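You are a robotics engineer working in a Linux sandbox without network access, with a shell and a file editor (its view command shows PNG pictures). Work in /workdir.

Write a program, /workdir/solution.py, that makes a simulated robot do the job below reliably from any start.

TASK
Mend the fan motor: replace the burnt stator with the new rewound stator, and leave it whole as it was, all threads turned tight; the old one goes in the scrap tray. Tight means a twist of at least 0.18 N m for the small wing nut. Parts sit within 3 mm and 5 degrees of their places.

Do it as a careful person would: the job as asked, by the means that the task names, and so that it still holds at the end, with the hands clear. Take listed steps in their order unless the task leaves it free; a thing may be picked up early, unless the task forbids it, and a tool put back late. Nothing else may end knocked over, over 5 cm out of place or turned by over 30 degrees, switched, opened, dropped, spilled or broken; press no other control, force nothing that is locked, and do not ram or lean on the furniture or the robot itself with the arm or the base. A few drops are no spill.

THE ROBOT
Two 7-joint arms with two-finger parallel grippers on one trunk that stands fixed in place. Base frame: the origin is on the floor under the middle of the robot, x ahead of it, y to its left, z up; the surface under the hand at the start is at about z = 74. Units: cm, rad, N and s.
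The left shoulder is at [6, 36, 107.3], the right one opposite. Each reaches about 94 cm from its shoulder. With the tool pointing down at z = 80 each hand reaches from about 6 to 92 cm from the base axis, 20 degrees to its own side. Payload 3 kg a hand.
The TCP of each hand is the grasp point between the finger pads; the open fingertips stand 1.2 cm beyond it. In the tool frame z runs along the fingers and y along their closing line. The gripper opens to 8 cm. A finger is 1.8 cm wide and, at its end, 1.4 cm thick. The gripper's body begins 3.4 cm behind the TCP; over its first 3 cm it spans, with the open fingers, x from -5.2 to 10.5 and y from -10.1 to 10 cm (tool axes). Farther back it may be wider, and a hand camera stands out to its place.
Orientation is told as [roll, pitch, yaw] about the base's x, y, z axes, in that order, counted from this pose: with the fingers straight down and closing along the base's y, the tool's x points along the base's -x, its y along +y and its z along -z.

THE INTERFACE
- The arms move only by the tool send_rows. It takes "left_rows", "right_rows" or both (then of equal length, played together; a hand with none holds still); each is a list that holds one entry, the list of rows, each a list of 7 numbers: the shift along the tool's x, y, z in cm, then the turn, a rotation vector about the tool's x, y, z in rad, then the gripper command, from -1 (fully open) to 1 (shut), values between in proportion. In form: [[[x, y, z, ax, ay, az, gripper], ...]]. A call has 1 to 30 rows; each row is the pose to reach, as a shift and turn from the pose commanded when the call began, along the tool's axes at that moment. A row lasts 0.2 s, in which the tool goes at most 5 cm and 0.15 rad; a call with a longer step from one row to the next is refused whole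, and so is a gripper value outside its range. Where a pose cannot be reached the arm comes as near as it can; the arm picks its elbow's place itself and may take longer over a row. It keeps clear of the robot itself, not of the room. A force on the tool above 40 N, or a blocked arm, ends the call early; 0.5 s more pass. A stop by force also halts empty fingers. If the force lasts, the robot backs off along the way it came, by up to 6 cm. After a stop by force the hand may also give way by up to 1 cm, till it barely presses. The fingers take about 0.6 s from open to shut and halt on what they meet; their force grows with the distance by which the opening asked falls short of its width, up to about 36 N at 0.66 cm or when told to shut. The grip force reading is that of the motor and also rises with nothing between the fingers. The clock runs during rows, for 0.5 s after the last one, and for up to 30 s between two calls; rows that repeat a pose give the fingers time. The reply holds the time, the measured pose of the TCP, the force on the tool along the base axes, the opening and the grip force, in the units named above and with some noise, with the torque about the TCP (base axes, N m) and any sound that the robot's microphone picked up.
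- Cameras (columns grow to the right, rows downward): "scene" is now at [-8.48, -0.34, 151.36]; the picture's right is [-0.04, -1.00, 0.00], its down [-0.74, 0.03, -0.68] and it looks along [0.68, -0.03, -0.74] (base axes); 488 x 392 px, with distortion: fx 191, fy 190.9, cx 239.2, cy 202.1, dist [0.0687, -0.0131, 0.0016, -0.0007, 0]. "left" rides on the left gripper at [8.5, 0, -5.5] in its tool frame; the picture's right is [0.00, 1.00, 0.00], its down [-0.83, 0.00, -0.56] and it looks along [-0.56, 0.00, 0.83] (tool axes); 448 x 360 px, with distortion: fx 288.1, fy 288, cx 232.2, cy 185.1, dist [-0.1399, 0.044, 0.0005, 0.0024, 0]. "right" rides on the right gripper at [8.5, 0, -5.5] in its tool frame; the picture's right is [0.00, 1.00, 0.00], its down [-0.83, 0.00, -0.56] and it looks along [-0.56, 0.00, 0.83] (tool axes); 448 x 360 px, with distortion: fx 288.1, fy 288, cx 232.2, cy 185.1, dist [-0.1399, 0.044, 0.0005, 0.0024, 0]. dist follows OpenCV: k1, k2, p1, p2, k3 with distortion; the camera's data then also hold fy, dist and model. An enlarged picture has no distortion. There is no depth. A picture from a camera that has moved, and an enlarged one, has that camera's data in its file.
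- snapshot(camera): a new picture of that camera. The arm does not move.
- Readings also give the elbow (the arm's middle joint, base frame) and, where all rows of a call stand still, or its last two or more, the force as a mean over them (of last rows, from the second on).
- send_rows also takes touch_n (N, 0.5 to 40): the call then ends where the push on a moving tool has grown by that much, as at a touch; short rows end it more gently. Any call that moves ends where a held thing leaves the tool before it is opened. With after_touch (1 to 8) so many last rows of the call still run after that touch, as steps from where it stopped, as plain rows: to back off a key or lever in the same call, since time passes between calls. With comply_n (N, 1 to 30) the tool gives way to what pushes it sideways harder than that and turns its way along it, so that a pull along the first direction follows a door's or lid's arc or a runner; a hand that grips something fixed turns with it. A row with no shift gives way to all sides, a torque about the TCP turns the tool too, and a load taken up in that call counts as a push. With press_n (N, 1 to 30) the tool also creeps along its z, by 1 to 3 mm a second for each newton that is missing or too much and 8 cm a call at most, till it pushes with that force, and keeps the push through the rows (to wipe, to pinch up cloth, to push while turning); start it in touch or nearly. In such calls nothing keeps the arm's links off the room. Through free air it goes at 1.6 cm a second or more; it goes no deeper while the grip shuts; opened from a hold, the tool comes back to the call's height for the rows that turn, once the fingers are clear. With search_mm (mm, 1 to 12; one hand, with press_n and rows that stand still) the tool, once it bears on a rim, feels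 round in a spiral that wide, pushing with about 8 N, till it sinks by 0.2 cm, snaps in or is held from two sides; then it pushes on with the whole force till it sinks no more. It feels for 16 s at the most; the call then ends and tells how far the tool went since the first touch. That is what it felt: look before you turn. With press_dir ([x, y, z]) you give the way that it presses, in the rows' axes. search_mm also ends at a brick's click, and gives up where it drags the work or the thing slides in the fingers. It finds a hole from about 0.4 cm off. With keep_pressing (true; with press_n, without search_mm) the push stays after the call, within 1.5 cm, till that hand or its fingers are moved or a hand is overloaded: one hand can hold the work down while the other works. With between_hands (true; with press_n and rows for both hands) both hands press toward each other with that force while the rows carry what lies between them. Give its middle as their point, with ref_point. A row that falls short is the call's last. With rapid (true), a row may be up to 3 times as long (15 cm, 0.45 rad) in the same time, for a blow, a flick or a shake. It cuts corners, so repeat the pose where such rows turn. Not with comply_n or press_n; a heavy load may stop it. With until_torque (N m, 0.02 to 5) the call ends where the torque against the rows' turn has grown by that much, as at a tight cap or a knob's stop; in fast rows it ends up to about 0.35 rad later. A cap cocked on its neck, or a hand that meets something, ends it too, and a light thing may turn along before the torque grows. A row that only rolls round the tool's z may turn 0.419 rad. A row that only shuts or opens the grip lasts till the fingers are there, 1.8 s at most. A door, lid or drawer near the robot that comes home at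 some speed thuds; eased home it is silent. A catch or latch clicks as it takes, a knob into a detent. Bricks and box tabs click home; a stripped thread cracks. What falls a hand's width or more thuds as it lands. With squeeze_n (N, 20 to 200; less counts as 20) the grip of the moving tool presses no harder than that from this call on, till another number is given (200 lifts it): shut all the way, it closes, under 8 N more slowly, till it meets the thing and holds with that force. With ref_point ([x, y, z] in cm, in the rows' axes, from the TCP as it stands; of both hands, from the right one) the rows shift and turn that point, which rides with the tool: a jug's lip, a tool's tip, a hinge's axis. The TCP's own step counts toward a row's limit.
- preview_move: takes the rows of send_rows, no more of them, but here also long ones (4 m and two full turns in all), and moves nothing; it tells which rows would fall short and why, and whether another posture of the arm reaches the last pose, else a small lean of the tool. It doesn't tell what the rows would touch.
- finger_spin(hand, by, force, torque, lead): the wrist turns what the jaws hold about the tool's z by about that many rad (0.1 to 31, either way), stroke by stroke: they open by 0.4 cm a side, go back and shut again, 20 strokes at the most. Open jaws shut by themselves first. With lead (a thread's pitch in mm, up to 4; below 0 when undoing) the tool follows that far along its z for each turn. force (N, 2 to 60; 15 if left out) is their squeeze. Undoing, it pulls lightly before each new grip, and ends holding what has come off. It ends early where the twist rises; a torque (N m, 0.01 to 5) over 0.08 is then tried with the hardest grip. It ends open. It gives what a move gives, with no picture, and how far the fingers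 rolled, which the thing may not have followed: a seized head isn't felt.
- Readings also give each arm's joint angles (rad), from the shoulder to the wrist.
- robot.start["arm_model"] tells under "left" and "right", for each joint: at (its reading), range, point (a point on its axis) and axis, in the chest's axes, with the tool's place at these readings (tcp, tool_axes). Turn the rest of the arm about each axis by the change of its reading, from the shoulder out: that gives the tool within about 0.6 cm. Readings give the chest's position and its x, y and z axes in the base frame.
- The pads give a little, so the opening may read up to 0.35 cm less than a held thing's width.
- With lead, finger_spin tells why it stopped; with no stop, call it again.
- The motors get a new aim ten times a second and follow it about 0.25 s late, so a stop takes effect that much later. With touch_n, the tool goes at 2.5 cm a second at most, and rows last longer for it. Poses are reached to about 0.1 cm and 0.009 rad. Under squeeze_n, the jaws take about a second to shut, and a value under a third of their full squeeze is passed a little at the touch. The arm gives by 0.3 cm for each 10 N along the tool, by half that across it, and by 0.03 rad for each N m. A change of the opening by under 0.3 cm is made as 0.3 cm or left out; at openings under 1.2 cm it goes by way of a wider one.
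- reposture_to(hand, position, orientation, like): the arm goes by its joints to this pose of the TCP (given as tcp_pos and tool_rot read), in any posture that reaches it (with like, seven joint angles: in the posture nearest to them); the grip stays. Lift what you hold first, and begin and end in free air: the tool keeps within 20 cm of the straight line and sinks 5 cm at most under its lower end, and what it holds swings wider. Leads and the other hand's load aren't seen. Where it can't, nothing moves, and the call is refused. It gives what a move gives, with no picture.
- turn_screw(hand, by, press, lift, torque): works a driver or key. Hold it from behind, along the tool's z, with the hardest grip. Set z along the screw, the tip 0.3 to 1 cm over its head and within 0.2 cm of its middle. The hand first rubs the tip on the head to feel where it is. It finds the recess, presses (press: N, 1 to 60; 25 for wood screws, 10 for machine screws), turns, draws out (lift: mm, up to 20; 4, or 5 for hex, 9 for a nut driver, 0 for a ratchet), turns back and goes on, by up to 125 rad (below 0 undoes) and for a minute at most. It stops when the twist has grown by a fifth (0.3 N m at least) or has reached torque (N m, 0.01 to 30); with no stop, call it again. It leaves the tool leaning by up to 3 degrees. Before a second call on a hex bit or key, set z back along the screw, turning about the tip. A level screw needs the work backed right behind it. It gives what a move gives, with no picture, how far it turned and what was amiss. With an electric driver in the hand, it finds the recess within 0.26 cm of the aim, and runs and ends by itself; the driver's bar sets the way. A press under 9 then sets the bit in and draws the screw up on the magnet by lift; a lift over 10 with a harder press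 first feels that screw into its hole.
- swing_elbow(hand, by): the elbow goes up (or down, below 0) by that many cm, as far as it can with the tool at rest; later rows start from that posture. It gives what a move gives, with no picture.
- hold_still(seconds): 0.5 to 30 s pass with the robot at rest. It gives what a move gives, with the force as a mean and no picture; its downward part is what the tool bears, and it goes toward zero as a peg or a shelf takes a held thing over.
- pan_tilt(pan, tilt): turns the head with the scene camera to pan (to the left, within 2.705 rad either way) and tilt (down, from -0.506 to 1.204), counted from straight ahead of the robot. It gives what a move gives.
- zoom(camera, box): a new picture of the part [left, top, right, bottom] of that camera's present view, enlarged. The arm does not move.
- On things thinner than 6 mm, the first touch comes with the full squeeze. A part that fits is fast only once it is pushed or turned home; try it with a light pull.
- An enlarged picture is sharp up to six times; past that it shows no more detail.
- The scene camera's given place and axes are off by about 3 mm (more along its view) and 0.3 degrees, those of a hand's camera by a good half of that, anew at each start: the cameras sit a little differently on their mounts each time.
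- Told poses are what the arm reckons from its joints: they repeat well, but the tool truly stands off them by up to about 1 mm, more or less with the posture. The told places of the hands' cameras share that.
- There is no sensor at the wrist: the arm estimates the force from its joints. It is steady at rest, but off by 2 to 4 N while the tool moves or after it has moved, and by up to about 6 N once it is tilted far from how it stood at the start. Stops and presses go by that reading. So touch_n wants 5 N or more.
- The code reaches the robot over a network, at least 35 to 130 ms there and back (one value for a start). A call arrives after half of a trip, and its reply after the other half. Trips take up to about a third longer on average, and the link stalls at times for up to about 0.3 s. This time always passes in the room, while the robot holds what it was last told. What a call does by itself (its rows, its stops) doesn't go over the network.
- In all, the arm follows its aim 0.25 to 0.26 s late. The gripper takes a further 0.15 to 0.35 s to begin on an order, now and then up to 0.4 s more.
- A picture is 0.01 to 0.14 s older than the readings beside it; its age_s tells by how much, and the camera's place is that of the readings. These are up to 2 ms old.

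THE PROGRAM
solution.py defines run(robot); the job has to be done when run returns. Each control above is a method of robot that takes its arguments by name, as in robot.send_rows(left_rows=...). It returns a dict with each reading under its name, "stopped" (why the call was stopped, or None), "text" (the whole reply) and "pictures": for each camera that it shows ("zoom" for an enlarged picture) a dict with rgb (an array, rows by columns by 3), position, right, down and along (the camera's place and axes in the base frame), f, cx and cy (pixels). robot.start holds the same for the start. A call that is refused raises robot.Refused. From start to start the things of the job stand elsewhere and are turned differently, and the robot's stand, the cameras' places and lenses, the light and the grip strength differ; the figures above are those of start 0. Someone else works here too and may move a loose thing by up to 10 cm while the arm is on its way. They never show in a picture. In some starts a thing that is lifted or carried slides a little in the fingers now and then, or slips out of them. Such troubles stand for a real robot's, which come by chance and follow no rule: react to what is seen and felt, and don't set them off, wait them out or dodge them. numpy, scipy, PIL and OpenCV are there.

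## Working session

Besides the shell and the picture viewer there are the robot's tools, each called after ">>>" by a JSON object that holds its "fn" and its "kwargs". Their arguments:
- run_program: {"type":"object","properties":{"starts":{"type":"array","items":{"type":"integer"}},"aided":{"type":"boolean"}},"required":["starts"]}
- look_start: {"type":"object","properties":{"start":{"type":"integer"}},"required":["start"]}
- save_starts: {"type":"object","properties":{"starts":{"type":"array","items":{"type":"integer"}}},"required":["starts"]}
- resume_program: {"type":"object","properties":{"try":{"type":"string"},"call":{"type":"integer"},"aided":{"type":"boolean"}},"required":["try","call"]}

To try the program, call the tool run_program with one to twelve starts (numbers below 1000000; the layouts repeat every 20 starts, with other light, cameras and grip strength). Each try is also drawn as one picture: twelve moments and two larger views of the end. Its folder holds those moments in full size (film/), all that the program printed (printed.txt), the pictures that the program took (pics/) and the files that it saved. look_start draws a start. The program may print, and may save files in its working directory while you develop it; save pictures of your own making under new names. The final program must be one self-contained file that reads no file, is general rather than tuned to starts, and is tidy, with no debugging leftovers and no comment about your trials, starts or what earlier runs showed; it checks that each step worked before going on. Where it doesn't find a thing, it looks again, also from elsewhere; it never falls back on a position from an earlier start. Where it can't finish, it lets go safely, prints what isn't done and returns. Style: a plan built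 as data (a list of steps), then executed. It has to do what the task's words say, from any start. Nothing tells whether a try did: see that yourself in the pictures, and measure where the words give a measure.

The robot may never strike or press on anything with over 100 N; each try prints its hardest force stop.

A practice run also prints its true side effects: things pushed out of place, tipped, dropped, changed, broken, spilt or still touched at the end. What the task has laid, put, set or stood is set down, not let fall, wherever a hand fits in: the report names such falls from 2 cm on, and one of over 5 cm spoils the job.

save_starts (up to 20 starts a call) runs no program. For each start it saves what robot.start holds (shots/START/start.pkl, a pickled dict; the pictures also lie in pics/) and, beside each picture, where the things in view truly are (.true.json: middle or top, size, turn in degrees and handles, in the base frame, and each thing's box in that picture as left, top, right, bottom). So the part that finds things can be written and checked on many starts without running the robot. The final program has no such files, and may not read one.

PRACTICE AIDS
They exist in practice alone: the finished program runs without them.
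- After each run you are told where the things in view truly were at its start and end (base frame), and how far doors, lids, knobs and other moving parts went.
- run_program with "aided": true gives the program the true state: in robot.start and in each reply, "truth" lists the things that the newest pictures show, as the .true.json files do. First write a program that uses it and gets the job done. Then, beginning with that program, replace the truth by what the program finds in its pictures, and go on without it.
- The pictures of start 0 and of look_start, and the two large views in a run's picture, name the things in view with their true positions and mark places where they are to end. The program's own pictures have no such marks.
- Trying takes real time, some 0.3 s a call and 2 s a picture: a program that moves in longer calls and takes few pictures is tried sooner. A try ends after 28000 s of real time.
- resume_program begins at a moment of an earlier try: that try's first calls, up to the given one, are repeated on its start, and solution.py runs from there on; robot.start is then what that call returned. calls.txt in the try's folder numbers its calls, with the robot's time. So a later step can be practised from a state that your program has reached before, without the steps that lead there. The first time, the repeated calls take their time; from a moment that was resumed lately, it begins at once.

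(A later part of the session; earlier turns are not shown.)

```bash
cd /workdir && cat src/d_job.py | head -420
```

```text
# ---------------------------------------------------------------- the bench

MARGINS = (2.0, 1.2, 0.6, 0.2)
STATIONS = ((0, 0), None, (-8, 20), (-8, -20), (14, 8), (-14, 0))


class Bench:
    """Knows where the things are, and moves the hands among them."""

    def __init__(self, robot):
        self.link = Link(robot)
        self.arms = [Arm(self.link, 'left'), Arm(self.link, 'right')]
        self.eyes = {arm: Camera(self.link, arm.side, arm) for arm in self.arms}
        self.head = Camera(self.link, 'scene')
        self.table = 74.0
        self.room = None    # for each cell of AREA, its distance from the bench's edge
        self.things = {}
        self.places = {}    # where the parts belong, in the housing's frame
        self.searches = 0
        self.used = deque(maxlen=6)    # the latest poses in which a fallen thing was taken or let go

    # ---- where things are

    @property
    def housing(self):
        return self.things['housing']

    def add(self, name, kind, pose, mounted=False):
        self.things[name] = Thing(name, kind, pose, mounted)
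        return self.things[name]

    def others(self, thing):
        for arm in self.arms:
            if arm.load:
                arm.load.pose = arm.pose @ arm.hold.inv()
        return [other for other in self.things.values() if other is not thing]

    def terrain(self, margin, without=(), floor=-1.0, berth=0.0, trim=0.0):
        """The things that no hand holds, with the margin round each.

        Loose parts get a further berth. Things that are known only roughly are trimmed.
        """
        left_out = [*without, *(arm.load for arm in self.arms)]
        return Terrain({thing: margin + berth * (thing.name in self.places and not thing.mounted) - trim * (thing.kind not in OUTLINES)
                        for thing in self.things.values() if thing not in left_out}, self.table + floor)

    def place_of(self, thing):
        return self.housing.pose @ self.places[thing.name]

    def note(self, thing, pose, spread):
        """Notes where a thing is. With nothing but the mat under it, it does not stand aslant."""
        free = self.terrain(0.5, [thing]).under(pose @ thing.underside()).max() < self.table
        thing.pose, thing.spread = levelled(thing.kind, pose, free * 20 * DEG), spread

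    def measure(self, arm, thing, spread=None):
        """Measures the thing with that hand's camera. Tells whether it is seen."""
        others = self.others(thing)
        pose = self.eyes[arm].measure(thing.kind, thing.pose, spread or thing.spread, others)
        if pose:
            self.note(thing, pose, RESTING)
        return bool(pose)

    def see_load(self, arm):
        """Measures how the thing sits in the fingers, farther afield while it does not fit well. Tells whether it is seen."""
        thing, others = arm.load, self.others(arm.load)
        least = OUTLINES[thing.kind].least
        best, guess = least, thing.pose
        for spread in (HELD, SLID, SWUNG):
            score, pose = self.eyes[arm].fit(thing.kind, guess, spread, others)
            if score > best:
                best, thing.pose = score + 0.03, pose
            if best > least + 0.12:
                break
        arm.take(thing)
        return best > least

    def check_load(self, arm):
        if not self.see_load(arm):
            raise Trouble(f'the {arm.load.name} is not seen in the fingers')

    def move_motor(self, point, yaw):
        shift = upright(level(point) + up(self.table), yaw) @ upright(self.housing.pose.p, self.housing.pose.yaw).inv()
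        for thing in self.things.values():
            if thing.mounted:
                thing.pose = shift @ thing.pose

    def see_motor(self, arm, spread=CREPT):
        """Measures the motor, which may creep in its cradle, by its cover or else by its housing."""
        part = self.things['cover'] if self.things['cover'].mounted else self.housing
        pose = self.eyes[arm].measure(part.kind, self.place_of(part), spread, self.others(part))
        if not pose:
            raise Trouble('the motor is not seen')
        self.move_motor(pose.p, pose.yaw)

    def inspect(self, thing, spread=None):
        """Measures a thing from above, or looks for it."""
        for _ in range(3):
            if self.measure(self.look_over(thing.pose.p, 27), thing, spread):
                return
            self.find(thing)
        raise Trouble(f'the {thing.name} is not seen from above')

    # ---- searching

    def look_over(self, point, height):
        """Brings a free hand's camera over the point, or as near as it gets. Tells the arm."""
        for arm in sorted(self.arms, key=lambda arm: norm(arm.shoulder - point)):
            x, y = np.clip(point[0], 36, 70), np.clip(point[1] * arm.sign + 4, -12, 50) * arm.sign
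            pose = hand_pose((x, y, self.table + height), arm.sign * 90 * DEG, 40 * DEG)
            if not arm.load and self.reaches(arm, [pose]):
                self.travel(arm, pose, 8)
                return arm
        raise Trouble('no hand can look there')

    def oddities(self, camera, known):
        """The camera's view of the bench, and the cells that show neither the mat nor a known thing."""
        view = camera.look(AREA[::20, ::20].reshape(-1, 3) + up(self.table))
        shown, mat = bare_mat(view, AREA + up(self.table))
        if self.room is None:
            self.room = bench_of(mat)
        odd = shown & ~mat & (self.room > 1.5)
        screens = [(t.pose, [(x, y, radius, -2, top) for x, y, radius, top in t.shape.columns]) for t in known]
        odd[odd] = ~screened(AREA[odd] + up(self.table), view.pose.p, screens + view.screens, 0.55)
        return view, odd

    def nooks(self, thing):
        """Points on and close round the things near this one's last place, each at the height of what is there."""
        floors = cv2.morphologyEx(self.terrain(0, [thing], 0).under(AREA), cv2.MORPH_OPEN, np.ones((9, 9)))
        near = (self.terrain(4.5, [thing], 0).under(AREA) > self.table + 0.1) & (norm(AREA - level(thing.pose.p)) < 17)
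        return (AREA + floors[..., None] * up(1))[::12, ::12][near[::12, ::12]]

    def sightings(self, camera, thing, support):
        """Scored poses in which the camera sees such a thing: on the open mat, in its place, and on or by other things."""
        others, extent = self.others(thing), OUTLINES[thing.kind].extent
        reach = 0.6 * extent + 1.5
        view, odd = self.oddities(camera, [other for other in others if other.kind in OUTLINES])

        def spotted(points, count):
            points = sorted(filter(view.shows, points), key=lambda point: norm(level(point - thing.pose.p)))
            return (camera.spot(thing.kind, point, reach, self.table, self.room, others) for point in points[:count])

        blots = blobs(odd, 0.45 * extent, reach)
        yield from spotted([view.ground(view.project(point + up(self.table)), self.table + support) for point in blots], 8)
        if thing.name in self.places:
            way, floor = (thing.shape.entry - thing.shape.seat) / 2, (thing.pose @ OUTLINES[thing.kind].points)[:, 2].min()
            yield camera.fit(thing.kind, self.place_of(thing).moved(up(way)), Spread(max(extent / 2, 0.8), way + 0.5, 12, 180), others)
            yield from spotted([level(thing.pose.p) + up(max(floor, self.table)), *self.nooks(thing)], 30)

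    def lookouts(self, thing, camera):
        """That camera as it stands, then cameras over the thing's last place, in the head and round about. No two searches look alike."""
        if camera:
            yield camera
        self.searches += 1
        point = thing.pose.p + 4 * toward(2.4 * self.searches)
        for station in STATIONS:
            if station is None:
                self.clear_hands()
            yield self.eyes[self.look_over(point + (*station, 0), 30)] if station else self.head

    def find(self, thing, camera=None, support=0.0):
        """Looks for the thing. A faint likeness of a part counts only once other views have shown no better one."""
        outline, twins = OUTLINES[thing.kind], [other for other in self.others(thing) if other.kind == thing.kind]
        best, pose, doubt = outline.least, None, 0.1 * (thing.name in self.places)
        for camera in self.lookouts(thing, camera):
            for score, option in self.sightings(camera, thing, support):
                if score > best and all(norm(level(option.p - twin.pose.p)) > 1.5 for twin in twins):
                    best, pose = score, option
                if best > outline.least + 0.2 - doubt / 2:
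                    break
            if pose and best > outline.least + doubt:
                return self.note_find(thing, pose)
            doubt = max(doubt - 0.05, 0)
        raise Trouble(f'the {thing.name} is not to be seen')

    def note_find(self, thing, pose):
        period = OUTLINES[thing.kind].period
        if pose.tilt < 30 * DEG and period:
            pose = pose @ upright(up(0), wrap(pose.yaw, thing.pose.yaw, period) - pose.yaw)
        self.note(thing, pose, ROUGH)
        if thing.name in self.places:
            thing.mounted = norm(level(pose.p - self.place_of(thing).p)) < 0.6 and pose.tilt < 20 * DEG

    # ---- moving about

    def other(self, arm):
        return self.arms[arm is self.arms[0]]

    def travel(self, arm, goal, opening=None):
        """Goes to the goal, no higher over the things than it has to."""
        if goal is not arm.home:
            self.rest(self.other(arm))
        points = hand_points(max(arm.width, opening or 0))
        if arm.load:
            points = np.vstack([points, arm.hold.inv() @ arm.load.underside()])
        terrain = self.terrain(1.2, berth=0 if arm.load else 6)
        route = arm.route(arm.pose, goal)
        need = np.array([pose.p[2] + terrain.overlap(pose @ points) + (1.2 if arm.load else 2.2) for pose in route])
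        apart = abs(np.arange(len(route))[:, None] - np.arange(len(route)))
        heights = (need - 0.8 * np.maximum(apart - 4, 0)).max(1)
        route = [pose.moved(up(max(height - pose.p[2], 0))) for pose, height in zip(route, heights)]
        if route[0].p[2] > arm.pose.p[2] + 0.3:
            arm.go(route[0], 2.5)
        if opening is not None:
            arm.opening = opening
        arm.follow(route[2:-1:2] + route[-1:], 3.5)
        if route[-1].p[2] > goal.p[2] + 0.1 and goal is not arm.home:
            arm.go(goal, 1.5)

    def rest(self, arm):
        if norm(level(arm.pose.p - arm.home.p)) > 3 or arm.pose.p[2] < arm.home.p[2] - 3 or arm.pose.gap(arm.home)[1] > 0.2:
            self.travel(arm, arm.home)
            arm.unwind()

    def clear_hands(self):
        for arm in self.arms:
            self.rest(arm)

    def reaches(self, arm, poses):
        self.rest(self.other(arm))
        if abs(arm.joints[2]) > 1.6 and not arm.load:
            self.rest(arm)
        return arm.reaches(poses)

    def effort(self, arm, pose):
        """How awkward the pose is for the arm."""
        leaning = pose.R[2, 2] > -0.87 and pose.R[2, 0] > 0
        yaw = arm.yaw_of(pose) * arm.sign / DEG
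        awkward = abs(yaw - 90) / 45 if leaning else abs(yaw + 30) / 135
        stretch = norm(level(pose.p - arm.shoulder))
        if abs(yaw + 50) > 174 or stretch > 80 or pose.p[1] * arm.sign < -28:
            return np.inf
        if awkward > 1.01:
            awkward = 2.5 if -0.97 < pose.R[2, 2] < -0.75 else np.inf
        wrist = pose @ up(-21)
        cramped, far_out = max(32 - norm(level(wrist - arm.shoulder)), 0), max(abs(wrist[1]) - 52, 0)
        return awkward ** 2 + stretch / 30 + cramped / 2 + far_out / 4

    def grips(self, thing):
        """Ways to hold the thing: arms, with tool poses in the thing's own frame."""
        shape = thing.shape
        yaws = shape.grip_yaws or np.arange(0, 360, 10) * DEG - thing.pose.yaw
        return [(arm, hand_pose(shape.grip, yaw, shape.lean)) for arm in self.arms for yaw in yaws]

    def crowding(self, thing):
        """A function that rates a pose of the hand, opened for that thing, by how near it comes to the other things."""
        hand, terrains = hand_points(thing.shape.opening), [self.terrain(margin, [thing]) for margin in MARGINS]
        return lambda pose: next((0.3 * k * k for k, terrain in enumerate(terrains) if terrain.clearance(pose, hand) > MARGINS[k] / 2), np.inf)

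    def choose(self, thing, targets, ways):
        """An arm, a hold and one of the targets, with room for the hand at both ends. None if there is no such way."""
        crowding, options, best = self.crowding(thing), [], []
        for arm, hold in ways:
            start = 0 if arm.load else self.effort(arm, thing.pose @ hold) + crowding(thing.pose @ hold)
            if start < np.inf:
                options += [(start + cost + self.effort(arm, target @ hold), arm, hold, target) for cost, target in targets]
        for cost, arm, hold, target in sorted(options, key=first):
            if cost >= (best[-1][0] if len(best) == 80 else np.inf):
                break
            best = sorted(best + [(cost + crowding(target @ hold), arm, hold, target)], key=first)[:80]
        for cost, arm, hold, target in best[:3] + best[3::6]:
            source, goal = thing.pose @ hold, target @ hold
            if cost < np.inf and self.reaches(arm, [source.moved(up(8)), source, source.moved(up(8)), goal.moved(up(8)), goal]):
                return arm, hold, target
        return None

    def free_points(self, thing):
        """Points on the mat with their costs, which grow with the way from the motor and near the edge and other things."""
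        radius = thing.shape.radius
        heights = self.terrain(0, [thing]).under(AREA) - self.table
        to_any, to_tall = (depth_within(heights < height) for height in (0, 4.5))
        costs = norm(AREA - level(self.place_of(thing).p)) / 20
        for distance, wanted in ((self.room, 16), (to_any - radius, 7), (to_tall, 12)):
            costs += (np.maximum(wanted - distance, 0) / 5) ** 2
        usable = (to_any > radius + 1.2) & (self.room > radius + 1)
        usable, costs, points = (grid[::7, ::7] for grid in (usable, costs, AREA + up(self.table)))
        return sorted(zip(costs[usable], points[usable]), key=first)[:120]

    def spots(self, thing):
        return [(cost + abs(turn) / 3, upright(point, thing.pose.yaw + turn))
                for cost, point in self.free_points(thing) for turn in np.arange(-90, 91, 30) * DEG]

    def seats(self, thing):
        """The thing's place in the motor, in each of the turns that it may have there."""
        place = self.place_of(thing)
        turns = [0.0] if thing.kind in ('cover', 'capacitor') else np.arange(-180, 180, 15) * DEG
        return [(0.0, place.turned(turn)) for turn in turns]

    # ---- taking and setting down

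    def hover(self, thing):
        """How far over its hold a thing is looked at."""
        if thing.mounted and thing.shape.lean:
            return self.table + 18.5 - thing.pose.p[2] - thing.shape.grip[2]
        return {'nut': 4.5, 'cover': 9.0}.get(thing.kind, 6.5)

    def look_down_on(self, arm, thing, hold):
        """Hovers over the hold and measures the thing from there. Tells whether it lies as was thought."""
        before = thing.pose
        self.travel(arm, (thing.pose @ hold).moved(up(self.hover(thing))), thing.shape.opening)
        if not self.measure(arm, thing):
            self.find(thing, self.eyes[arm])
            return False
        far, bent = before.gap(thing.pose)
        return far < 1.2 and bent < 10 * DEG

    def way_for(self, thing, targets):
        """An arm, a hold and one of the targets. A thing that lies badly for that is first set right."""
        for _ in range(6):
            way = thing.pose.tilt < 40 * DEG and self.choose(thing, targets(thing), self.grips(thing))
            if way:
                return way
            if not thing.mounted:
                self.set_right(thing)
        raise Trouble(f'no hand has room to move the {thing.name}')

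    def approach(self, thing, targets):
        """Brings a hand over the thing, ready to take it to one of the targets."""
        for _ in range(4):
            arm, hold, target = self.way_for(thing, targets)
            if self.look_down_on(arm, thing, hold):
                return arm, hold, target
        raise Trouble(f'the {thing.name} does not lie ready to be taken')

    def grasp(self, arm, thing, hold):
        def pose():
            held = thing.pose @ hold
            return hand_pose(held.p, held.yaw, thing.shape.lean) if thing.pose.tilt < 6 * DEG else held

        touched = arm.go(pose().moved(up(2.2)), 0.5, touch_n=12)
        if not (touched or thing.mounted or self.measure(arm, thing)):
            self.find(thing)
            raise Trouble(f'the {thing.name} was no longer under the hand')
        if touched or arm.follow([pose().moved(up(2.2)), pose().moved(up(0.25))], 0.5, touch_n=12):
            raise Trouble(f'the fingers met something at the {thing.name}')
        self.shut_on(arm, thing, pose())

    def shut_on(self, arm, thing, pose, any_width=False):
        arm.settle(pose, 0.07)
        arm.set_fingers(0)
        if not (self.grips_now(arm, thing) or any_width and arm.width > 0.15):
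            raise Trouble(f'the fingers missed the {thing.name}')
        arm.take(thing)

    def grips_now(self, arm, thing):
        return abs(arm.width - thing.shape.grip_width) < 0.3

    def lift(self, arm):
        """Draws the load straight up, off whatever it sits on."""
        thing, start = arm.load, arm.pose
        clear = self.table + thing.shape.entry + 0.8 - (start @ arm.hold.inv()).p[2] if thing.mounted else 3.0
        if arm.go(start.moved(up(0.8)), 0.3, touch_n=12 if thing.kind == 'nut' else 35):
            self.let_go(arm)
            raise Trouble(f'the {thing.name} does not come free')
        arm.go(start.moved(up(max(clear, 1.5))), 1.2)
        thing.mounted = False

    def pick_up(self, arm, thing, hold):
        self.grasp(arm, thing, hold)
        self.lift(arm)
        self.check_load(arm)

    def release(self, arm):
        """Lets the load go and rises. Tells whether it is seen where it was left."""
        thing = arm.load
        thing.pose, arm.load = arm.pose @ arm.hold.inv(), None
        arm.set_fingers(thing.shape.opening)
        arm.shift(up(self.hover(thing)))
        return self.measure(arm, thing)

    def touch_down(self, arm, goal):
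        """Lowers the hand to the goal, or till it is sure to bear on something."""
        for newtons in (6, 9, 12):
            arm.go(goal.moved(up(-0.6)), 0.2, touch_n=newtons)
            if arm.pose.p[2] < goal.p[2] + 0.35:
                return

    def set_down(self, arm, target):
        thing = arm.load
        self.travel(arm, (target @ arm.hold).moved(up(1.5)))
        self.see_load(arm)
        goal = target @ arm.hold
        goal = goal.moved(up(max(self.table + tip_depth(goal) - goal.p[2], 0)))
        arm.go(goal.moved(up(0.8)), 0.7)
        self.touch_down(arm, goal)
        if not self.release(arm):
            self.find(thing, self.eyes[arm])

    def target_for_load(self, arm, targets):
        way = self.choose(arm.load, targets(arm.load), [(arm, arm.hold)])
        return way and way[2]

    def lay_aside(self, arm):
        target = arm.load.pose.tilt < 20 * DEG and self.target_for_load(arm, self.spots)
        if not target:
            return self.tip_up(arm)
        self.set_down(arm, target)

    # ---- a thing that has fallen over, or lies too close to another

    def first_with_room(self, thing, options):
        """Of options (cost, arm, tool pose, opening), the best for which the hand has room and reach. Those used lately are left out."""
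        options, tried = sorted((option for option in options if option[0] < np.inf), key=first), list(self.used)
        for terrain in (self.terrain(0.2, [thing], 0.15, trim=trim) for trim in (0, 1.2, 2.4)):
            for _, arm, pose, opening in options:
                if len(tried) > 40 or any(arm is other and norm(pose.p - old.p) < 2 and pose.gap(old)[1] < 17 * DEG for other, old in tried):
                    continue
                if terrain.clearance(pose, hand_points(opening)) > 0:
                    if self.reaches(arm, [pose.moved(up(8)), pose]):
                        return arm, pose, opening
                    tried.append((arm, pose))
        self.used.clear()
        raise Trouble(f'no hand has room to set the {thing.name} right')

    def odd_grips(self, thing):
        """Holds with a level closing line, down to what the thing lies on. Those cost least in which it can best be stood up."""
        points, (wings, _, axis) = thing.pose @ OUTLINES[thing.kind].points, thing.pose.R.T
        waist, floor = thing.pose @ vec(*(thing.shape.waist or thing.shape.grip)), points[:, 2].min()
        across = np.cross(up(1), axis) if abs(axis[2]) < 0.9 else wings
        for turn, lean, aside in product(np.arange(0, 360, 15) * DEG, np.arange(-30, 50, 10) * DEG, np.arange(-2, 2.1, 0.4)):
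            yaw = np.arctan2(across[1], across[0]) + turn
```

```bash
cd /workdir && sed -n 420,720p src/d_job.py
```

```text
            yaw = np.arctan2(across[1], across[0]) + turn
            pose = hand_pose(waist + aside * toward(yaw), yaw, lean)
            pose = pose.moved(up(max(floor + tip_depth(pose) + 0.05 - waist[2], 0)))
            (x, y, z), (off, _, ahead) = (pose.inv() @ points).T, pose.inv() @ waist
            y, between_pads = y[(abs(x) < 1.1) & (z < TIP)], (abs(x) < 0.7) & (z < TIP - 0.2)
            if between_pads.mean() > 0.08 and np.ptp(y) < 6.8:
                pose = pose.moved(pose.R[:, 1] * (y.min() + y.max()) / 2)
                top = pose.R.T @ axis
                lean_back = np.clip(np.arctan2(top[0], -top[2]), -30 * DEG, 50 * DEG)
                tilt_left = np.arccos(np.clip(top @ (np.sin(lean_back), 0, -np.cos(lean_back)), -1, np.cos(15 * DEG)))
                cost = 10 * tilt_left + 2 * abs(lean) + 6 * abs(top[1]) + abs(np.sin(2 * turn)) + 3 * abs(off) + 3 * max(ahead - 0.7, 0)
                for arm in self.arms:
                    yield cost + self.effort(arm, pose), arm, pose, np.ptp(y) + 1.2

    def set_right(self, thing):
        """Takes the thing any way that there is room for, and stands it on a free spot."""
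        arm, pose, _ = self.first_with_room(thing, self.odd_grips(thing))
        if not self.look_down_on(arm, thing, thing.pose.inv() @ pose):
            return
        arm, pose, opening = self.first_with_room(thing, self.odd_grips(thing))
        self.used.append((arm, pose))
        self.travel(arm, pose.moved(up(self.hover(thing))), opening)
        arm.go(pose.moved(up(2.2)), 0.5, touch_n=12)
        arm.settle(pose.moved(up(2.0)), 0.07)
        if pose.p[2] - tip_depth(pose) < self.table + 0.3:
            self.touch_down(arm, pose)
            arm.ease()
        else:
            arm.go(pose, 0.3, touch_n=8)
        self.shut_on(arm, thing, arm.pose, any_width=True)
        self.lift(arm)
        self.see_load(arm)
        self.tip_up(arm)

    def tip_up(self, arm):
        """Sets the load down as nearly upright as the hand can lean, on a free spot from which it can go to its seat."""
        thing, crowding, options = arm.load, self.crowding(arm.load), []
        onward = [(hand, hold) for hand, hold in self.grips(thing)[::1 if thing.shape.grip_yaws else 3]
                  if any(self.effort(hand, seat @ hold) < np.inf for _, seat in self.seats(thing))]
        for (cost, point), yaw in product(self.free_points(thing)[:90:3], np.arange(-135, 136, 45) * DEG):
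            poses = [hand_pose(point, yaw, lean * DEG) for lean in range(-40, 61, 5)]
            lying = [pose @ arm.hold.inv() for pose in poses]
            standing = upright(point, min(lying, key=lambda pose: pose.tilt).yaw)
            cost += min([9, *(self.effort(hand, standing @ hold) + crowding(standing @ hold) for hand, hold in onward)])
            for pose, turned in zip(poses, lying):
                pose = pose.moved(up(max(point[2] - (turned @ OUTLINES[thing.kind].points)[:, 2].min(), tip_depth(pose))))
                options.append((cost + 12 * max(turned.tilt, 8 * DEG) + abs(pose.R[2, 0]) + self.effort(arm, pose), arm, pose, arm.width + 1.5))
        _, goal, opening = self.first_with_room(thing, options)
        self.used.append((arm, goal))
        self.travel(arm, goal.moved(up(2)))
        self.touch_down(arm, goal)
        thing.pose, arm.load = arm.pose @ arm.hold.inv(), None
        arm.set_fingers(min(opening, 8))
        arm.shift(up(6))
        arm.set_fingers(8)
        self.find(thing, self.eyes[arm])

    # ---- after a mishap

    def let_go(self, arm):
        """Opens the fingers a little and draws the hand up."""
        if arm.load:
            arm.load.pose, arm.load = arm.pose @ arm.hold.inv(), None
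        arm.ease()
        arm.set_fingers(min(arm.width + 1.5, 8))
        arm.shift(up(3), slack=4)

    def free_hands(self):
        """Sets down what is held, and tells what was lost."""
        lost = []
        for arm in self.arms:
            thing = arm.load
            if thing and arm.width < 0.12:
                lost.append(thing)
            elif thing and not (thing.kind == 'bearing' and thing.mounted and thing.pose.p[2] < self.table + thing.shape.entry - 0.3):
                self.lift(arm)
                self.lay_aside(arm)
            if arm.pose.gap(arm.home)[0] > 3:
                self.let_go(arm)
        return lost

    def recover(self):
        for thing in self.free_hands():
            self.find(thing)


# ---------------------------------------------------------------- the job

NUTS = ('first nut', 'second nut', 'third nut')
SWING, RUN_UP = 95 * DEG, 24 * DEG
CRANK_GAP, CRANK_HEIGHT = 1.2, 1.9
DEEP_GRIP = 1.05


class Job(Bench):
    def __init__(self, robot):
        super().__init__(robot)
        self.turns = dict.fromkeys(NUTS, 0.0)    # how far each nut is off its seat

    # ---- looking round

    def prepare(self):
        for arm in self.arms:
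            self.eyes[arm].calibrate()
            arm.shift(up(max(arm.home.p[2] - arm.pose.p[2], 0)))
        self.clear_hands()

    def discover(self, name, kind, support):
        """Finds a thing that has not been seen yet, resting that high over the bench."""
        thing = Thing(name, kind, upright((55, 0, self.table)))
        self.things.pop(name, None)
        self.clear_hands()
        self.find(thing, self.head, support)
        return self.add(name, kind, upright(level(thing.pose.p) + up(self.table + support), thing.pose.yaw))

    def survey_motor(self):
        self.things, self.places = {'leaflet': self.things['leaflet']}, {}
        cover = self.discover('cover', 'cover', SHAPES['cover'].seat)
        arm = self.look_over(cover.pose.p, 23)
        if not self.measure(arm, cover, Spread(2.5, 2.0, 1, 60)):
            raise Trouble('the cover is not seen from above')
        self.table = cover.pose.p[2] - cover.shape.seat
        motor = upright(level(cover.pose.p) + up(self.table), wrap(cover.pose.yaw, 0, 120 * DEG))
        parts = {'housing': 'housing', 'burnt stator': 'stator', 'bearing': 'bearing', 'thrust ring': 'ring', 'cover': 'cover',
                 'capacitor': 'capacitor', **dict.fromkeys(NUTS, 'nut')}
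        for name, kind in parts.items():
            aside = STUD_RADIUS * toward(STUD_ANGLES[NUTS.index(name)]) if kind == 'nut' else 0
            self.places[name] = upright(aside + up(SHAPES[kind].seat))
            self.add(name, kind, motor @ self.places[name], True).spread = RESTING
        capacitor = self.things['capacitor']
        guesses = [capacitor.pose.turned(turn * DEG) for turn in range(0, 360, 30)]
        score, capacitor.pose = max((self.eyes[arm].fit('capacitor', guess, RESTING, self.others(capacitor)) for guess in guesses), key=first)
        if score < OUTLINES['capacitor'].least:
            raise Trouble('the capacitor is not seen')

    def survey_bench(self):
        self.places.pop('rewound stator', None)
        tray, stator = self.discover('tray', 'tray', 0.0), self.discover('rewound stator', 'stator', 1.0)
        self.inspect(tray, FLAT)
        self.inspect(stator)
        if stator.pose.p[2] > self.table + 0.9:
            self.add('block', 'block', upright(level(stator.pose.p) + up(self.table)))
        self.clear_hands()
        self.places['rewound stator'] = self.places['burnt stator']
        for number, point in enumerate(blobs(self.oddities(self.head, self.others(None))[1], 4, 2)):
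            self.add(f'lump {number}', 'lump', upright(point + up(self.table)))

    def note_turn(self, name):
        """Notes from close by which way a part points, so as to put it back the same way."""
        thing = self.things[name]
        self.approach(thing, self.spots)
        self.places[name] = upright(self.places[name].p, thing.pose.yaw - self.housing.pose.yaw)

    # ---- the wing nuts

    def nut_hand(self, nut):
        """An arm, and the yaw at which its fingers close along the rim of the cover at that stud."""
        place = self.place_of(nut)
        outward = np.arctan2(*(place.p - self.housing.pose.p)[1::-1])
        options = []
        for arm in self.arms:
            for middle in (outward, outward + np.pi):
                poses = [self.wrench_pose(place, middle + turn) for turn in (0, -SWING, SWING)]
                efforts = [self.effort(arm, pose) for pose in poses]
                if max(efforts) < np.inf and abs(arm.yaw_of(poses[0]) - arm.middle_yaw) + SWING + RUN_UP < np.pi:
                    options.append((efforts[0] / 4 + norm(level(place.p - arm.shoulder)) / 10, arm, middle, poses))
        for _, arm, middle, poses in sorted(options, key=first):
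            if self.reaches(arm, poses):
                return arm, middle
        raise Trouble(f'no hand can work the {nut.name}')

    def see_stud(self, arm, nut, kind, guess, spread, others):
        """Measures a nut or its bare stud, and learns from it how the motor is turned."""
        pose = self.eyes[arm].measure(kind, guess, spread, others)
        if pose:
            motor = self.housing.pose
            self.move_motor(motor.p, motor.yaw + np.cross(self.place_of(nut).p - motor.p, pose.p - motor.p)[2] / STUD_RADIUS ** 2)
        return pose

    def see_nut(self, arm, nut, middle):
        """Measures a nut on its stud, from a side that shows its wings, and tells how high it sits."""
        heading, turns = nut.pose.yaw, self.turns[nut.name]
        for yaw in sorted(middle + vec(0, -55, 55) * DEG, key=lambda yaw: max(abs(np.cos(yaw - heading)), 0.6)):
            self.travel(arm, hand_pose(self.place_of(nut).p + up(6.2), yaw), nut.shape.opening)
            self.see_motor(arm, SHIFTED)
            pose = self.see_stud(arm, nut, 'nut', upright(self.place_of(nut).p + up(PITCH * turns), heading), SPUN, self.others(nut))
            if pose:
                nut.pose = pose
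                self.turns[nut.name] = min(turns + wrap(pose.yaw - heading, 0, np.pi) / (2 * np.pi), THREAD) if turns else 0.0
                return pose.p[2] - self.table
        expected = self.place_of(nut).p
        self.see_motor(self.look_over(self.housing.pose.p, 23), TURNED)
        if norm(self.place_of(nut).p - expected) < 0.7:
            self.find(nut)
        raise Trouble(f'the {nut.name} is not seen on its stud')

    def crank(self, arm, nut, yaw, angle):
        """Runs the nut along its thread, with the shut fingers circling the stud behind a wing."""
        way, stud = np.sign(angle), nut.pose.p
        wing = wrap(nut.pose.yaw, 0, np.pi)
        start, end = wing - way * 90 * DEG, wing + angle - way * 60 * DEG
        path = []
        for phase in np.linspace(start, end, int(abs(end - start) / (30 * DEG)) + 2):
            radii = np.linspace(1, 3.2, 111)
            beyond = np.maximum(radii[:, None] * abs(toward(phase - yaw))[:2] - (0.9, 1.4), 0)
            radius = radii[np.argmax(norm(beyond) >= CRANK_GAP)]
            rise = NUT_SEAT + PITCH * np.clip(self.turns[nut.name] + (phase - start) / (2 * np.pi), 0, THREAD)
            path.append(hand_pose(level(stud) + radius * toward(phase) + up(self.table + rise + CRANK_HEIGHT), yaw))
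        arm.opening = 0
        arm.go(path[0].moved(up(4.5)))
        arm.go(path[0], 1.2)
        self.turns[nut.name] = min(self.turns[nut.name] + angle / (2 * np.pi), THREAD)
        nut.pose = upright(level(stud) + up(path[-1].p[2] - CRANK_HEIGHT), wing + angle)
        arm.follow(path[1:] + [path[-1], path[-1].moved(up(2))])

    def wrench_pose(self, nut_pose, yaw):
        """The fingers flat on the wings, with the hand leaning outward so that it swings over the shaft."""
        outward = level(nut_pose.p - self.housing.pose.p)
        lean = spin(8 * DEG * np.cross(up(1), outward / norm(outward)))
        return Pose(nut_pose.p + up(1.3), lean) @ hand_pose(up(0.85), yaw)

    def wrench(self, name, angle, step, limit=np.inf):
        """Turns the nut in steps, by that angle or till the twist reaches the limit. Tells whether it did reach it."""
        nut, way = self.things[name], np.sign(angle)
        arm, middle = self.nut_hand(nut)
        self.see_nut(arm, nut, middle)
        idle, twists, rest = [], [], abs(angle)
        while rest > 0:
            yaw = wrap(nut.pose.yaw, middle - way * (SWING - 90 * DEG), np.pi)
            grip = self.wrench_pose(nut.pose, yaw)
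            if not idle:
                for share in np.linspace(1, 0, 4):
                    pose = self.wrench_pose(nut.pose, yaw + way * share * RUN_UP).moved(up(2 + 1.5 * share))
                    arm.follow(arm.route(arm.pose, pose, 4, 8 * DEG)[1:])
                    idle.append(arm.twist)
            arm.follow(arm.route(arm.pose, grip, 0.8, 8 * DEG)[1:])
            arm.settle(grip, 0.07)
            arm.set_fingers(0)
            if not 0.15 < arm.width < 1.0:
                raise Trouble(f'the fingers do not lie flat on the {name}')
            stroke = min(rest, SWING - way * (yaw - middle))
            for turn in np.linspace(0, stroke, max(int(np.ceil(stroke / step - 0.01)), 1) + 1)[1:]:
                pose = self.wrench_pose(nut.pose, yaw + way * turn)
                arm.follow(arm.route(arm.pose, pose, 1, 8 * DEG)[1:] + [pose])
                twists.append(-way * (arm.twist - np.mean(idle)))
                tight = twists[-1] > limit + 0.25 or sum(twists[-3:]) > 3 * limit
                if tight:
                    break
            nut.pose = upright(nut.pose.p, yaw + way * turn)
            self.turns[name] += way * turn / (2 * np.pi)
            arm.set_fingers(nut.shape.opening)
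            rest = 0 if tight else rest - stroke
        arm.shift(up(2.5))
        return tight

    def slacken(self, name):
        self.wrench(name, 120 * DEG, 60 * DEG)

    def unscrew(self, name):
        nut = self.things[name]
        if not nut.mounted:
            return self.take_off(name)
        arm, middle = self.nut_hand(nut)
        height = self.see_nut(arm, nut, middle)
        for _ in range(3):
            turns = np.ceil(max(THREAD - self.turns[name], (NUT_FREE - height) / PITCH, 2))
            self.crank(arm, nut, middle, 2 * np.pi * turns + (middle + 78 * DEG - nut.pose.yaw) % np.pi)
            height = self.see_nut(arm, nut, middle)
            yaw = wrap(nut.pose.yaw + 90 * DEG, middle, np.pi)
            if height > NUT_FREE - 0.2 and abs(yaw - middle) < 60 * DEG:
                self.pick_up(arm, nut, nut.pose.inv() @ hand_pose(nut.pose @ vec(*nut.shape.grip), yaw))
                return self.lay_aside(arm)
        raise Trouble(f'the {name} does not come up its stud')

    def start_nut(self, nut, middle):
        """Sets the nut on the end of its stud."""
        def on_stud(_):
            return [(0.0, upright(self.place_of(nut).p + up(NUT_FREE - NUT_SEAT), middle + turn * DEG)) for turn in (-145, 35)]

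        arm, hold, target = self.approach(nut, on_stud)
        self.pick_up(arm, nut, hold)
        height = self.table + STUD_TOP + 0.5
        self.travel(arm, upright(level(target.p) + up(height + 2), target.yaw) @ arm.hold)
        self.see_motor(arm, SHIFTED)
        arm.go(upright(level(self.place_of(nut).p) + up(height + 0.7), target.yaw) @ arm.hold, 1.0)
        stud = self.see_stud(arm, nut, 'stud', self.place_of(nut), Spread(1.0, 0.15, 0.5, 0), [nut])
        if not stud:
            raise Trouble(f'the stud for the {nut.name} is not seen')
        seat = upright(level(stud.p) + up(target.p[2]), target.yaw)
        self.line_up(arm, seat, height)
        nut.mounted, self.turns[nut.name] = True, THREAD
        self.lower_onto(arm, seat, 0.1)
        self.release(arm)

    def screw_on(self, name):
        """Puts the nut on and runs it down onto the cover."""
        nut = self.things[name]
        arm, middle = self.nut_hand(nut)
        if not nut.mounted:
            self.start_nut(nut, middle)
        if self.turns[name] > 1:
```

```bash
cd /workdir && sed -n 720,1000p src/d_job.py
```

```text
        if self.turns[name] > 1:
            if self.see_nut(arm, nut, middle) > NUT_FREE + 0.25:
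                nut.mounted = False
                raise Trouble(f'the {name} does not sit on its stud')
            self.crank(arm, nut, middle, -2 * np.pi * (self.turns[name] - 0.5))
        self.wrench(name, -2 * np.pi * max(self.turns[name] - 0.03, 0.02), 25 * DEG, 0.2)

    def tighten(self, name):
        if not self.wrench(name, -6 * np.pi, 6 * DEG, 0.3):
            raise Trouble(f'the {name} does not come tight')
        if self.things[name].pose.p[2] > self.table + NUT_SEAT + 0.35:
            raise Trouble(f'the {name} is tight above its seat')

    # ---- the bearing

    def slide(self, arm, bearing, poses, **options):
        """Moves the bearing along the shaft, and sees how far it has followed the fingers."""
        arm.load = None
        try:
            stopped = arm.send(poses, **options)
        except Trouble:
            stopped = True
        if self.grips_now(arm, bearing):
            bearing.pose = upright((arm.pose @ arm.hold.inv()).p, bearing.pose.yaw)
        if not self.measure(arm, bearing, SLIDING):
            raise Trouble('the bearing is not seen on the shaft')
        arm.hold = bearing.pose.inv() @ arm.pose
        return stopped

    def regrip(self, arm, bearing, height):
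        arm.ease()
        arm.set_fingers(bearing.shape.opening)
        self.shut_on(arm, bearing, hand_pose(bearing.pose.p + up(height), arm.pose.yaw, LEAN))

    def stator_hangs(self, arm):
        """Whether the stator has come up with the bearing: as felt, and as seen while the shaft's end is in view."""
        seat = self.place_of(self.things['burnt stator'])
        if abs(arm.force[2]) > 4.5 or not 8 < arm.pose.p[2] - seat.p[2] < SHAFT_TOP:
            return arm.force[2] < -4.5
        pose = self.eyes[arm].measure('shaft', seat, SHAFT, [])
        return not pose or pose.p[2] > seat.p[2] + 0.4

    def draw_up(self, arm, bearing):
        """Works the bearing up with quick twists to and fro, under which it drags with less than the stator's weight."""
        axis, yaw = level(arm.pose.p), arm.pose.yaw
        for _ in range(60):
            start = hand_pose(axis + up(arm.pose.p[2]), yaw, LEAN)
            turns = [12 * DEG, -12 * DEG] * 13 + [0, 0]
            self.slide(arm, bearing, [start.moved(up(0.025 * k)).turned(turn) for k, turn in enumerate(turns)], rapid=True)
            for _ in range(40):
                if not self.stator_hangs(arm):
                    break
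                self.slide(arm, bearing, [arm.pose.moved(up(-0.12))])
            if self.grips_now(arm, bearing) and bearing.pose.p[2] > self.table + bearing.shape.entry + 0.3:
                bearing.mounted = False
                return arm.take(bearing)
            if not self.grips_now(arm, bearing) or arm.hold.p[2] > DEEP_GRIP + 0.4:
                self.regrip(arm, bearing, DEEP_GRIP)
        raise Trouble('the bearing does not come off')

    def pull_off(self, name):
        """Takes the bearing deep between the fingers, from a side that leaves room for twisting between the studs."""
        bearing = self.things[name]
        if not bearing.mounted:
            return self.take_off(name)
        self.see_motor(self.look_over(bearing.pose.p, 21))
        terrain = self.terrain(1.2, [bearing, self.things['burnt stator'], self.housing])
        for arm in sorted(self.arms, key=lambda arm: norm(arm.shoulder - bearing.pose.p)):
            pull = hand_pose(bearing.pose.p + up(DEEP_GRIP), self.housing.pose.yaw + arm.sign * 86 * DEG, LEAN)
            swung = [pull.turned(turn * DEG) for turn in (-12, 0, 12)]
            if all(terrain.overlap(pose @ HAND_BODY) < 0 for pose in swung) and self.reaches(arm, [pull.moved(up(8)), *swung]):
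                break
        else:
            raise Trouble('no hand has room at the bearing')
        hold = bearing.pose.inv() @ pull
        if not self.look_down_on(arm, bearing, hold):
            raise Trouble('the bearing is not where it was')
        self.grasp(arm, bearing, hold)
        self.draw_up(arm, bearing)
        self.lay_aside(arm)

    def start_bearing(self, bearing):
        """Gets the bearing onto the end of the shaft, or a new hold on it where it is on already."""
        if bearing.mounted:
            arm, hold, _ = self.approach(bearing, self.seats)
            self.grasp(arm, bearing, hold)
            return arm
        arm, _ = self.bring_over_seat(bearing)
        top = self.table + bearing.shape.entry
        arm.shift(up(-1.3), 0.25, touch_n=7)
        if (arm.pose @ arm.hold.inv()).p[2] > top - 0.25:
            arm.press(12, 3, search_mm=3)
        self.check_load(arm)
        if bearing.pose.p[2] > top - 0.25:
            raise Trouble('the bearing does not start on the shaft')
        return arm

    def push_on(self, name):
        """Fits the bearing, which drags on the shaft all the way down."""
        bearing = self.things[name]
        arm = self.start_bearing(bearing)
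        seat, axis = self.place_of(bearing).p[2], level(arm.pose.p)
        for _ in range(16):
            before = bearing.pose.p[2]
            goal = Pose(axis + up(arm.pose.p[2] - min(before - seat + 0.7, 1.4)), arm.pose.R)
            stopped = self.slide(arm, bearing, arm.route(arm.pose, goal, 0.4)[1:], touch_n=float(np.clip(28 - arm.force[2], 8, 28)))
            if bearing.pose.p[2] < seat + 0.25 and (stopped or bearing.pose.p[2] > before - 0.1):
                break
            if not self.grips_now(arm, bearing) or arm.hold.p[2] < 1.2:
                self.regrip(arm, bearing, bearing.shape.grip[2])
        arm.ease()
        arm.take(bearing)
        self.leave_seated(arm)

    # ---- the other parts

    def take_off(self, name, gap=5.5):
        """Lays a part aside. One that has come to lie low, and that far from the motor's axis, may stay there."""
        thing = self.things[name]
        away = norm(level(thing.pose.p - self.housing.pose.p)) - thing.shape.radius
        if thing.mounted or away < gap or thing.pose.p[2] > self.table + 7:
            arm, hold, _ = self.approach(thing, self.spots)
            self.pick_up(arm, thing, hold)
            self.lay_aside(arm)

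    def move_clear(self, name):
        """Fetches a part that lies close by the motor, while the open motor leaves the most room for that."""
        self.take_off(name, 13)

    def scrap(self, name):
        stator, tray = self.things[name], self.things['tray']

        def in_tray(_):
            return [(0.0, upright(tray.pose.p + up(0.4), turn * DEG)) for turn in range(0, 360, 15)]

        arm, hold, target = self.approach(stator, in_tray)
        self.pick_up(arm, stator, hold)
        for _ in range(3):
            self.travel(arm, (target @ arm.hold).moved(up(4.5)))
            if not self.measure(arm, tray, FLAT):
                self.find(tray)
            if norm(level(tray.pose.p - target.p)) < 0.8:
                break
            target = self.target_for_load(arm, in_tray)
            if not target:
                raise Trouble('the hand has no room over the tray')
        self.set_down(arm, target)
        if norm(level(stator.pose.p - tray.pose.p)) > 3.5 or stator.pose.p[2] > self.table + 1.5:
            raise Trouble('the burnt stator is not in the tray')

    def see_axis(self, arm, thing, pose):
        """Measures the bore or the shaft that the thing is to go to, with the hand turned as it will be then."""
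        self.travel(arm, Pose(level(pose.p) + up(self.table + 21), pose.R))
        self.see_motor(arm)
        if thing.kind == 'stator':
            return self.housing.pose.p
        shaft = self.eyes[arm].measure('shaft', self.place_of(self.things['rewound stator']), SHAFT, [])
        if not shaft:
            raise Trouble('the shaft is not seen')
        return shaft @ up(SHAFT_TOP)

    def line_up(self, arm, seat, height):
        """Holds the load upright and right over its seat."""
        for _ in range(3):
            goal = Pose(level(seat.p) + up(height), seat.R) @ arm.hold
            arm.go(goal, 1.0)
            arm.settle(goal)
            self.check_load(arm)
            if norm(level(arm.load.pose.p - seat.p)) < 0.06 and arm.load.pose.gap(seat)[1] < 0.7 * DEG:
                return

    def lower_onto(self, arm, seat, depth):
        """Lowers the load to that height over its seat, feeling for the way in where it meets a rim."""
        for newtons in (10, 12, 16, None):
            short = (arm.pose @ arm.hold.inv()).p[2] - seat.p[2] - depth
            arm.shift(up(-short - 0.25), 0.35, touch_n=7)
            if (arm.pose @ arm.hold.inv()).p[2] < seat.p[2] + depth + 0.2:
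                return
            if newtons:
                arm.press(newtons, 3, search_mm=3)
                self.check_load(arm)
        raise Trouble(f'the {arm.load.name} does not go home')

    def bring_over_seat(self, thing):
        arm, hold, target = self.way_for(thing, self.seats)
        axis = self.see_axis(arm, thing, target @ hold)
        arm, hold, target = self.approach(thing, self.seats)
        self.pick_up(arm, thing, hold)
        seat = upright(level(axis) + up(target.p[2]), target.yaw)
        height = self.table + thing.shape.entry + 0.5
        self.travel(arm, Pose(level(seat.p) + up(height + 0.7), seat.R) @ arm.hold)
        self.line_up(arm, seat, height)
        thing.mounted = True
        return arm, seat

    def leave_seated(self, arm):
        """Lets the load go, and checks that it sits in its place."""
        thing = arm.load
        if not self.release(arm):
            raise Trouble(f'the {thing.name} is not seen in the motor')
        off = thing.pose.p - self.place_of(thing).p
        if abs(off[2]) > 0.3 or norm(level(off)) > 0.5 or thing.pose.tilt > 3 * DEG:
            raise Trouble(f'the {thing.name} does not sit in its place')

    def fit(self, name):
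        thing = self.things[name]
        if thing.mounted:
            self.take_off(name)
        arm, seat = self.bring_over_seat(thing)
        self.lower_onto(arm, seat, 0)
        self.leave_seated(arm)

    def lower_loads(self):
        """Sets whatever is still held straight down."""
        for arm in self.arms:
            if arm.load:
                arm.shift(up(self.table - arm.pose.p[2]), 0.5, touch_n=10)
                self.let_go(arm)


# ---------------------------------------------------------------- the plan

PLAN = [
    (Job.prepare,),
    (Job.discover, 'leaflet', 'leaflet', 0.0),
    (Job.survey_motor,),
    (Job.survey_bench,),
    (Job.note_turn, 'capacitor'),
    (Job.take_off, 'capacitor'),
    *[(Job.slacken, NUTS[k]) for k in (1, 0, 2)],
    *[(Job.unscrew, NUTS[k]) for k in (2, 0, 1)],
    (Job.take_off, 'cover'),
    (Job.take_off, 'thrust ring'),
    (Job.pull_off, 'bearing'),
    (Job.scrap, 'burnt stator'),
    (Job.fit, 'rewound stator'),
    (Job.push_on, 'bearing'),
    (Job.fit, 'thrust ring'),
    *[(Job.move_clear, name) for name in (*NUTS, 'capacitor')],
    (Job.fit, 'cover'),
    *[(Job.screw_on, NUTS[k]) for k in (1, 0, 2)],
    *[(Job.tighten, NUTS[k]) for k in (2, 0, 1, 1, 0, 2)],
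    (Job.fit, 'capacitor'),
    (Job.clear_hands,),
]
STAND_DOWN = [(Job.free_hands,), (Job.lower_loads,), (Job.clear_hands,)]


def title(step):
    return ' '.join([step[0].__name__.replace('_', ' '), *step[1:2]])


def attempt(job, step, tries=9):
    for number in range(tries):
        try:
            if number:
                job.recover()
            step[0](job, *step[1:])
            return True
        except (Trouble, ValueError, IndexError, cv2.error) as trouble:
            print(f'{title(step)}: {trouble}')
    return False


def run(robot):
    job = Job(robot)
    for number, step in enumerate(PLAN):
        if not attempt(job, step):
            for last_step in STAND_DOWN:
                attempt(job, last_step, 1)
            print('Not done: ' + '; '.join(title(step) for step in PLAN[number:]))
            return
        print(f'done: {title(step)}')
```

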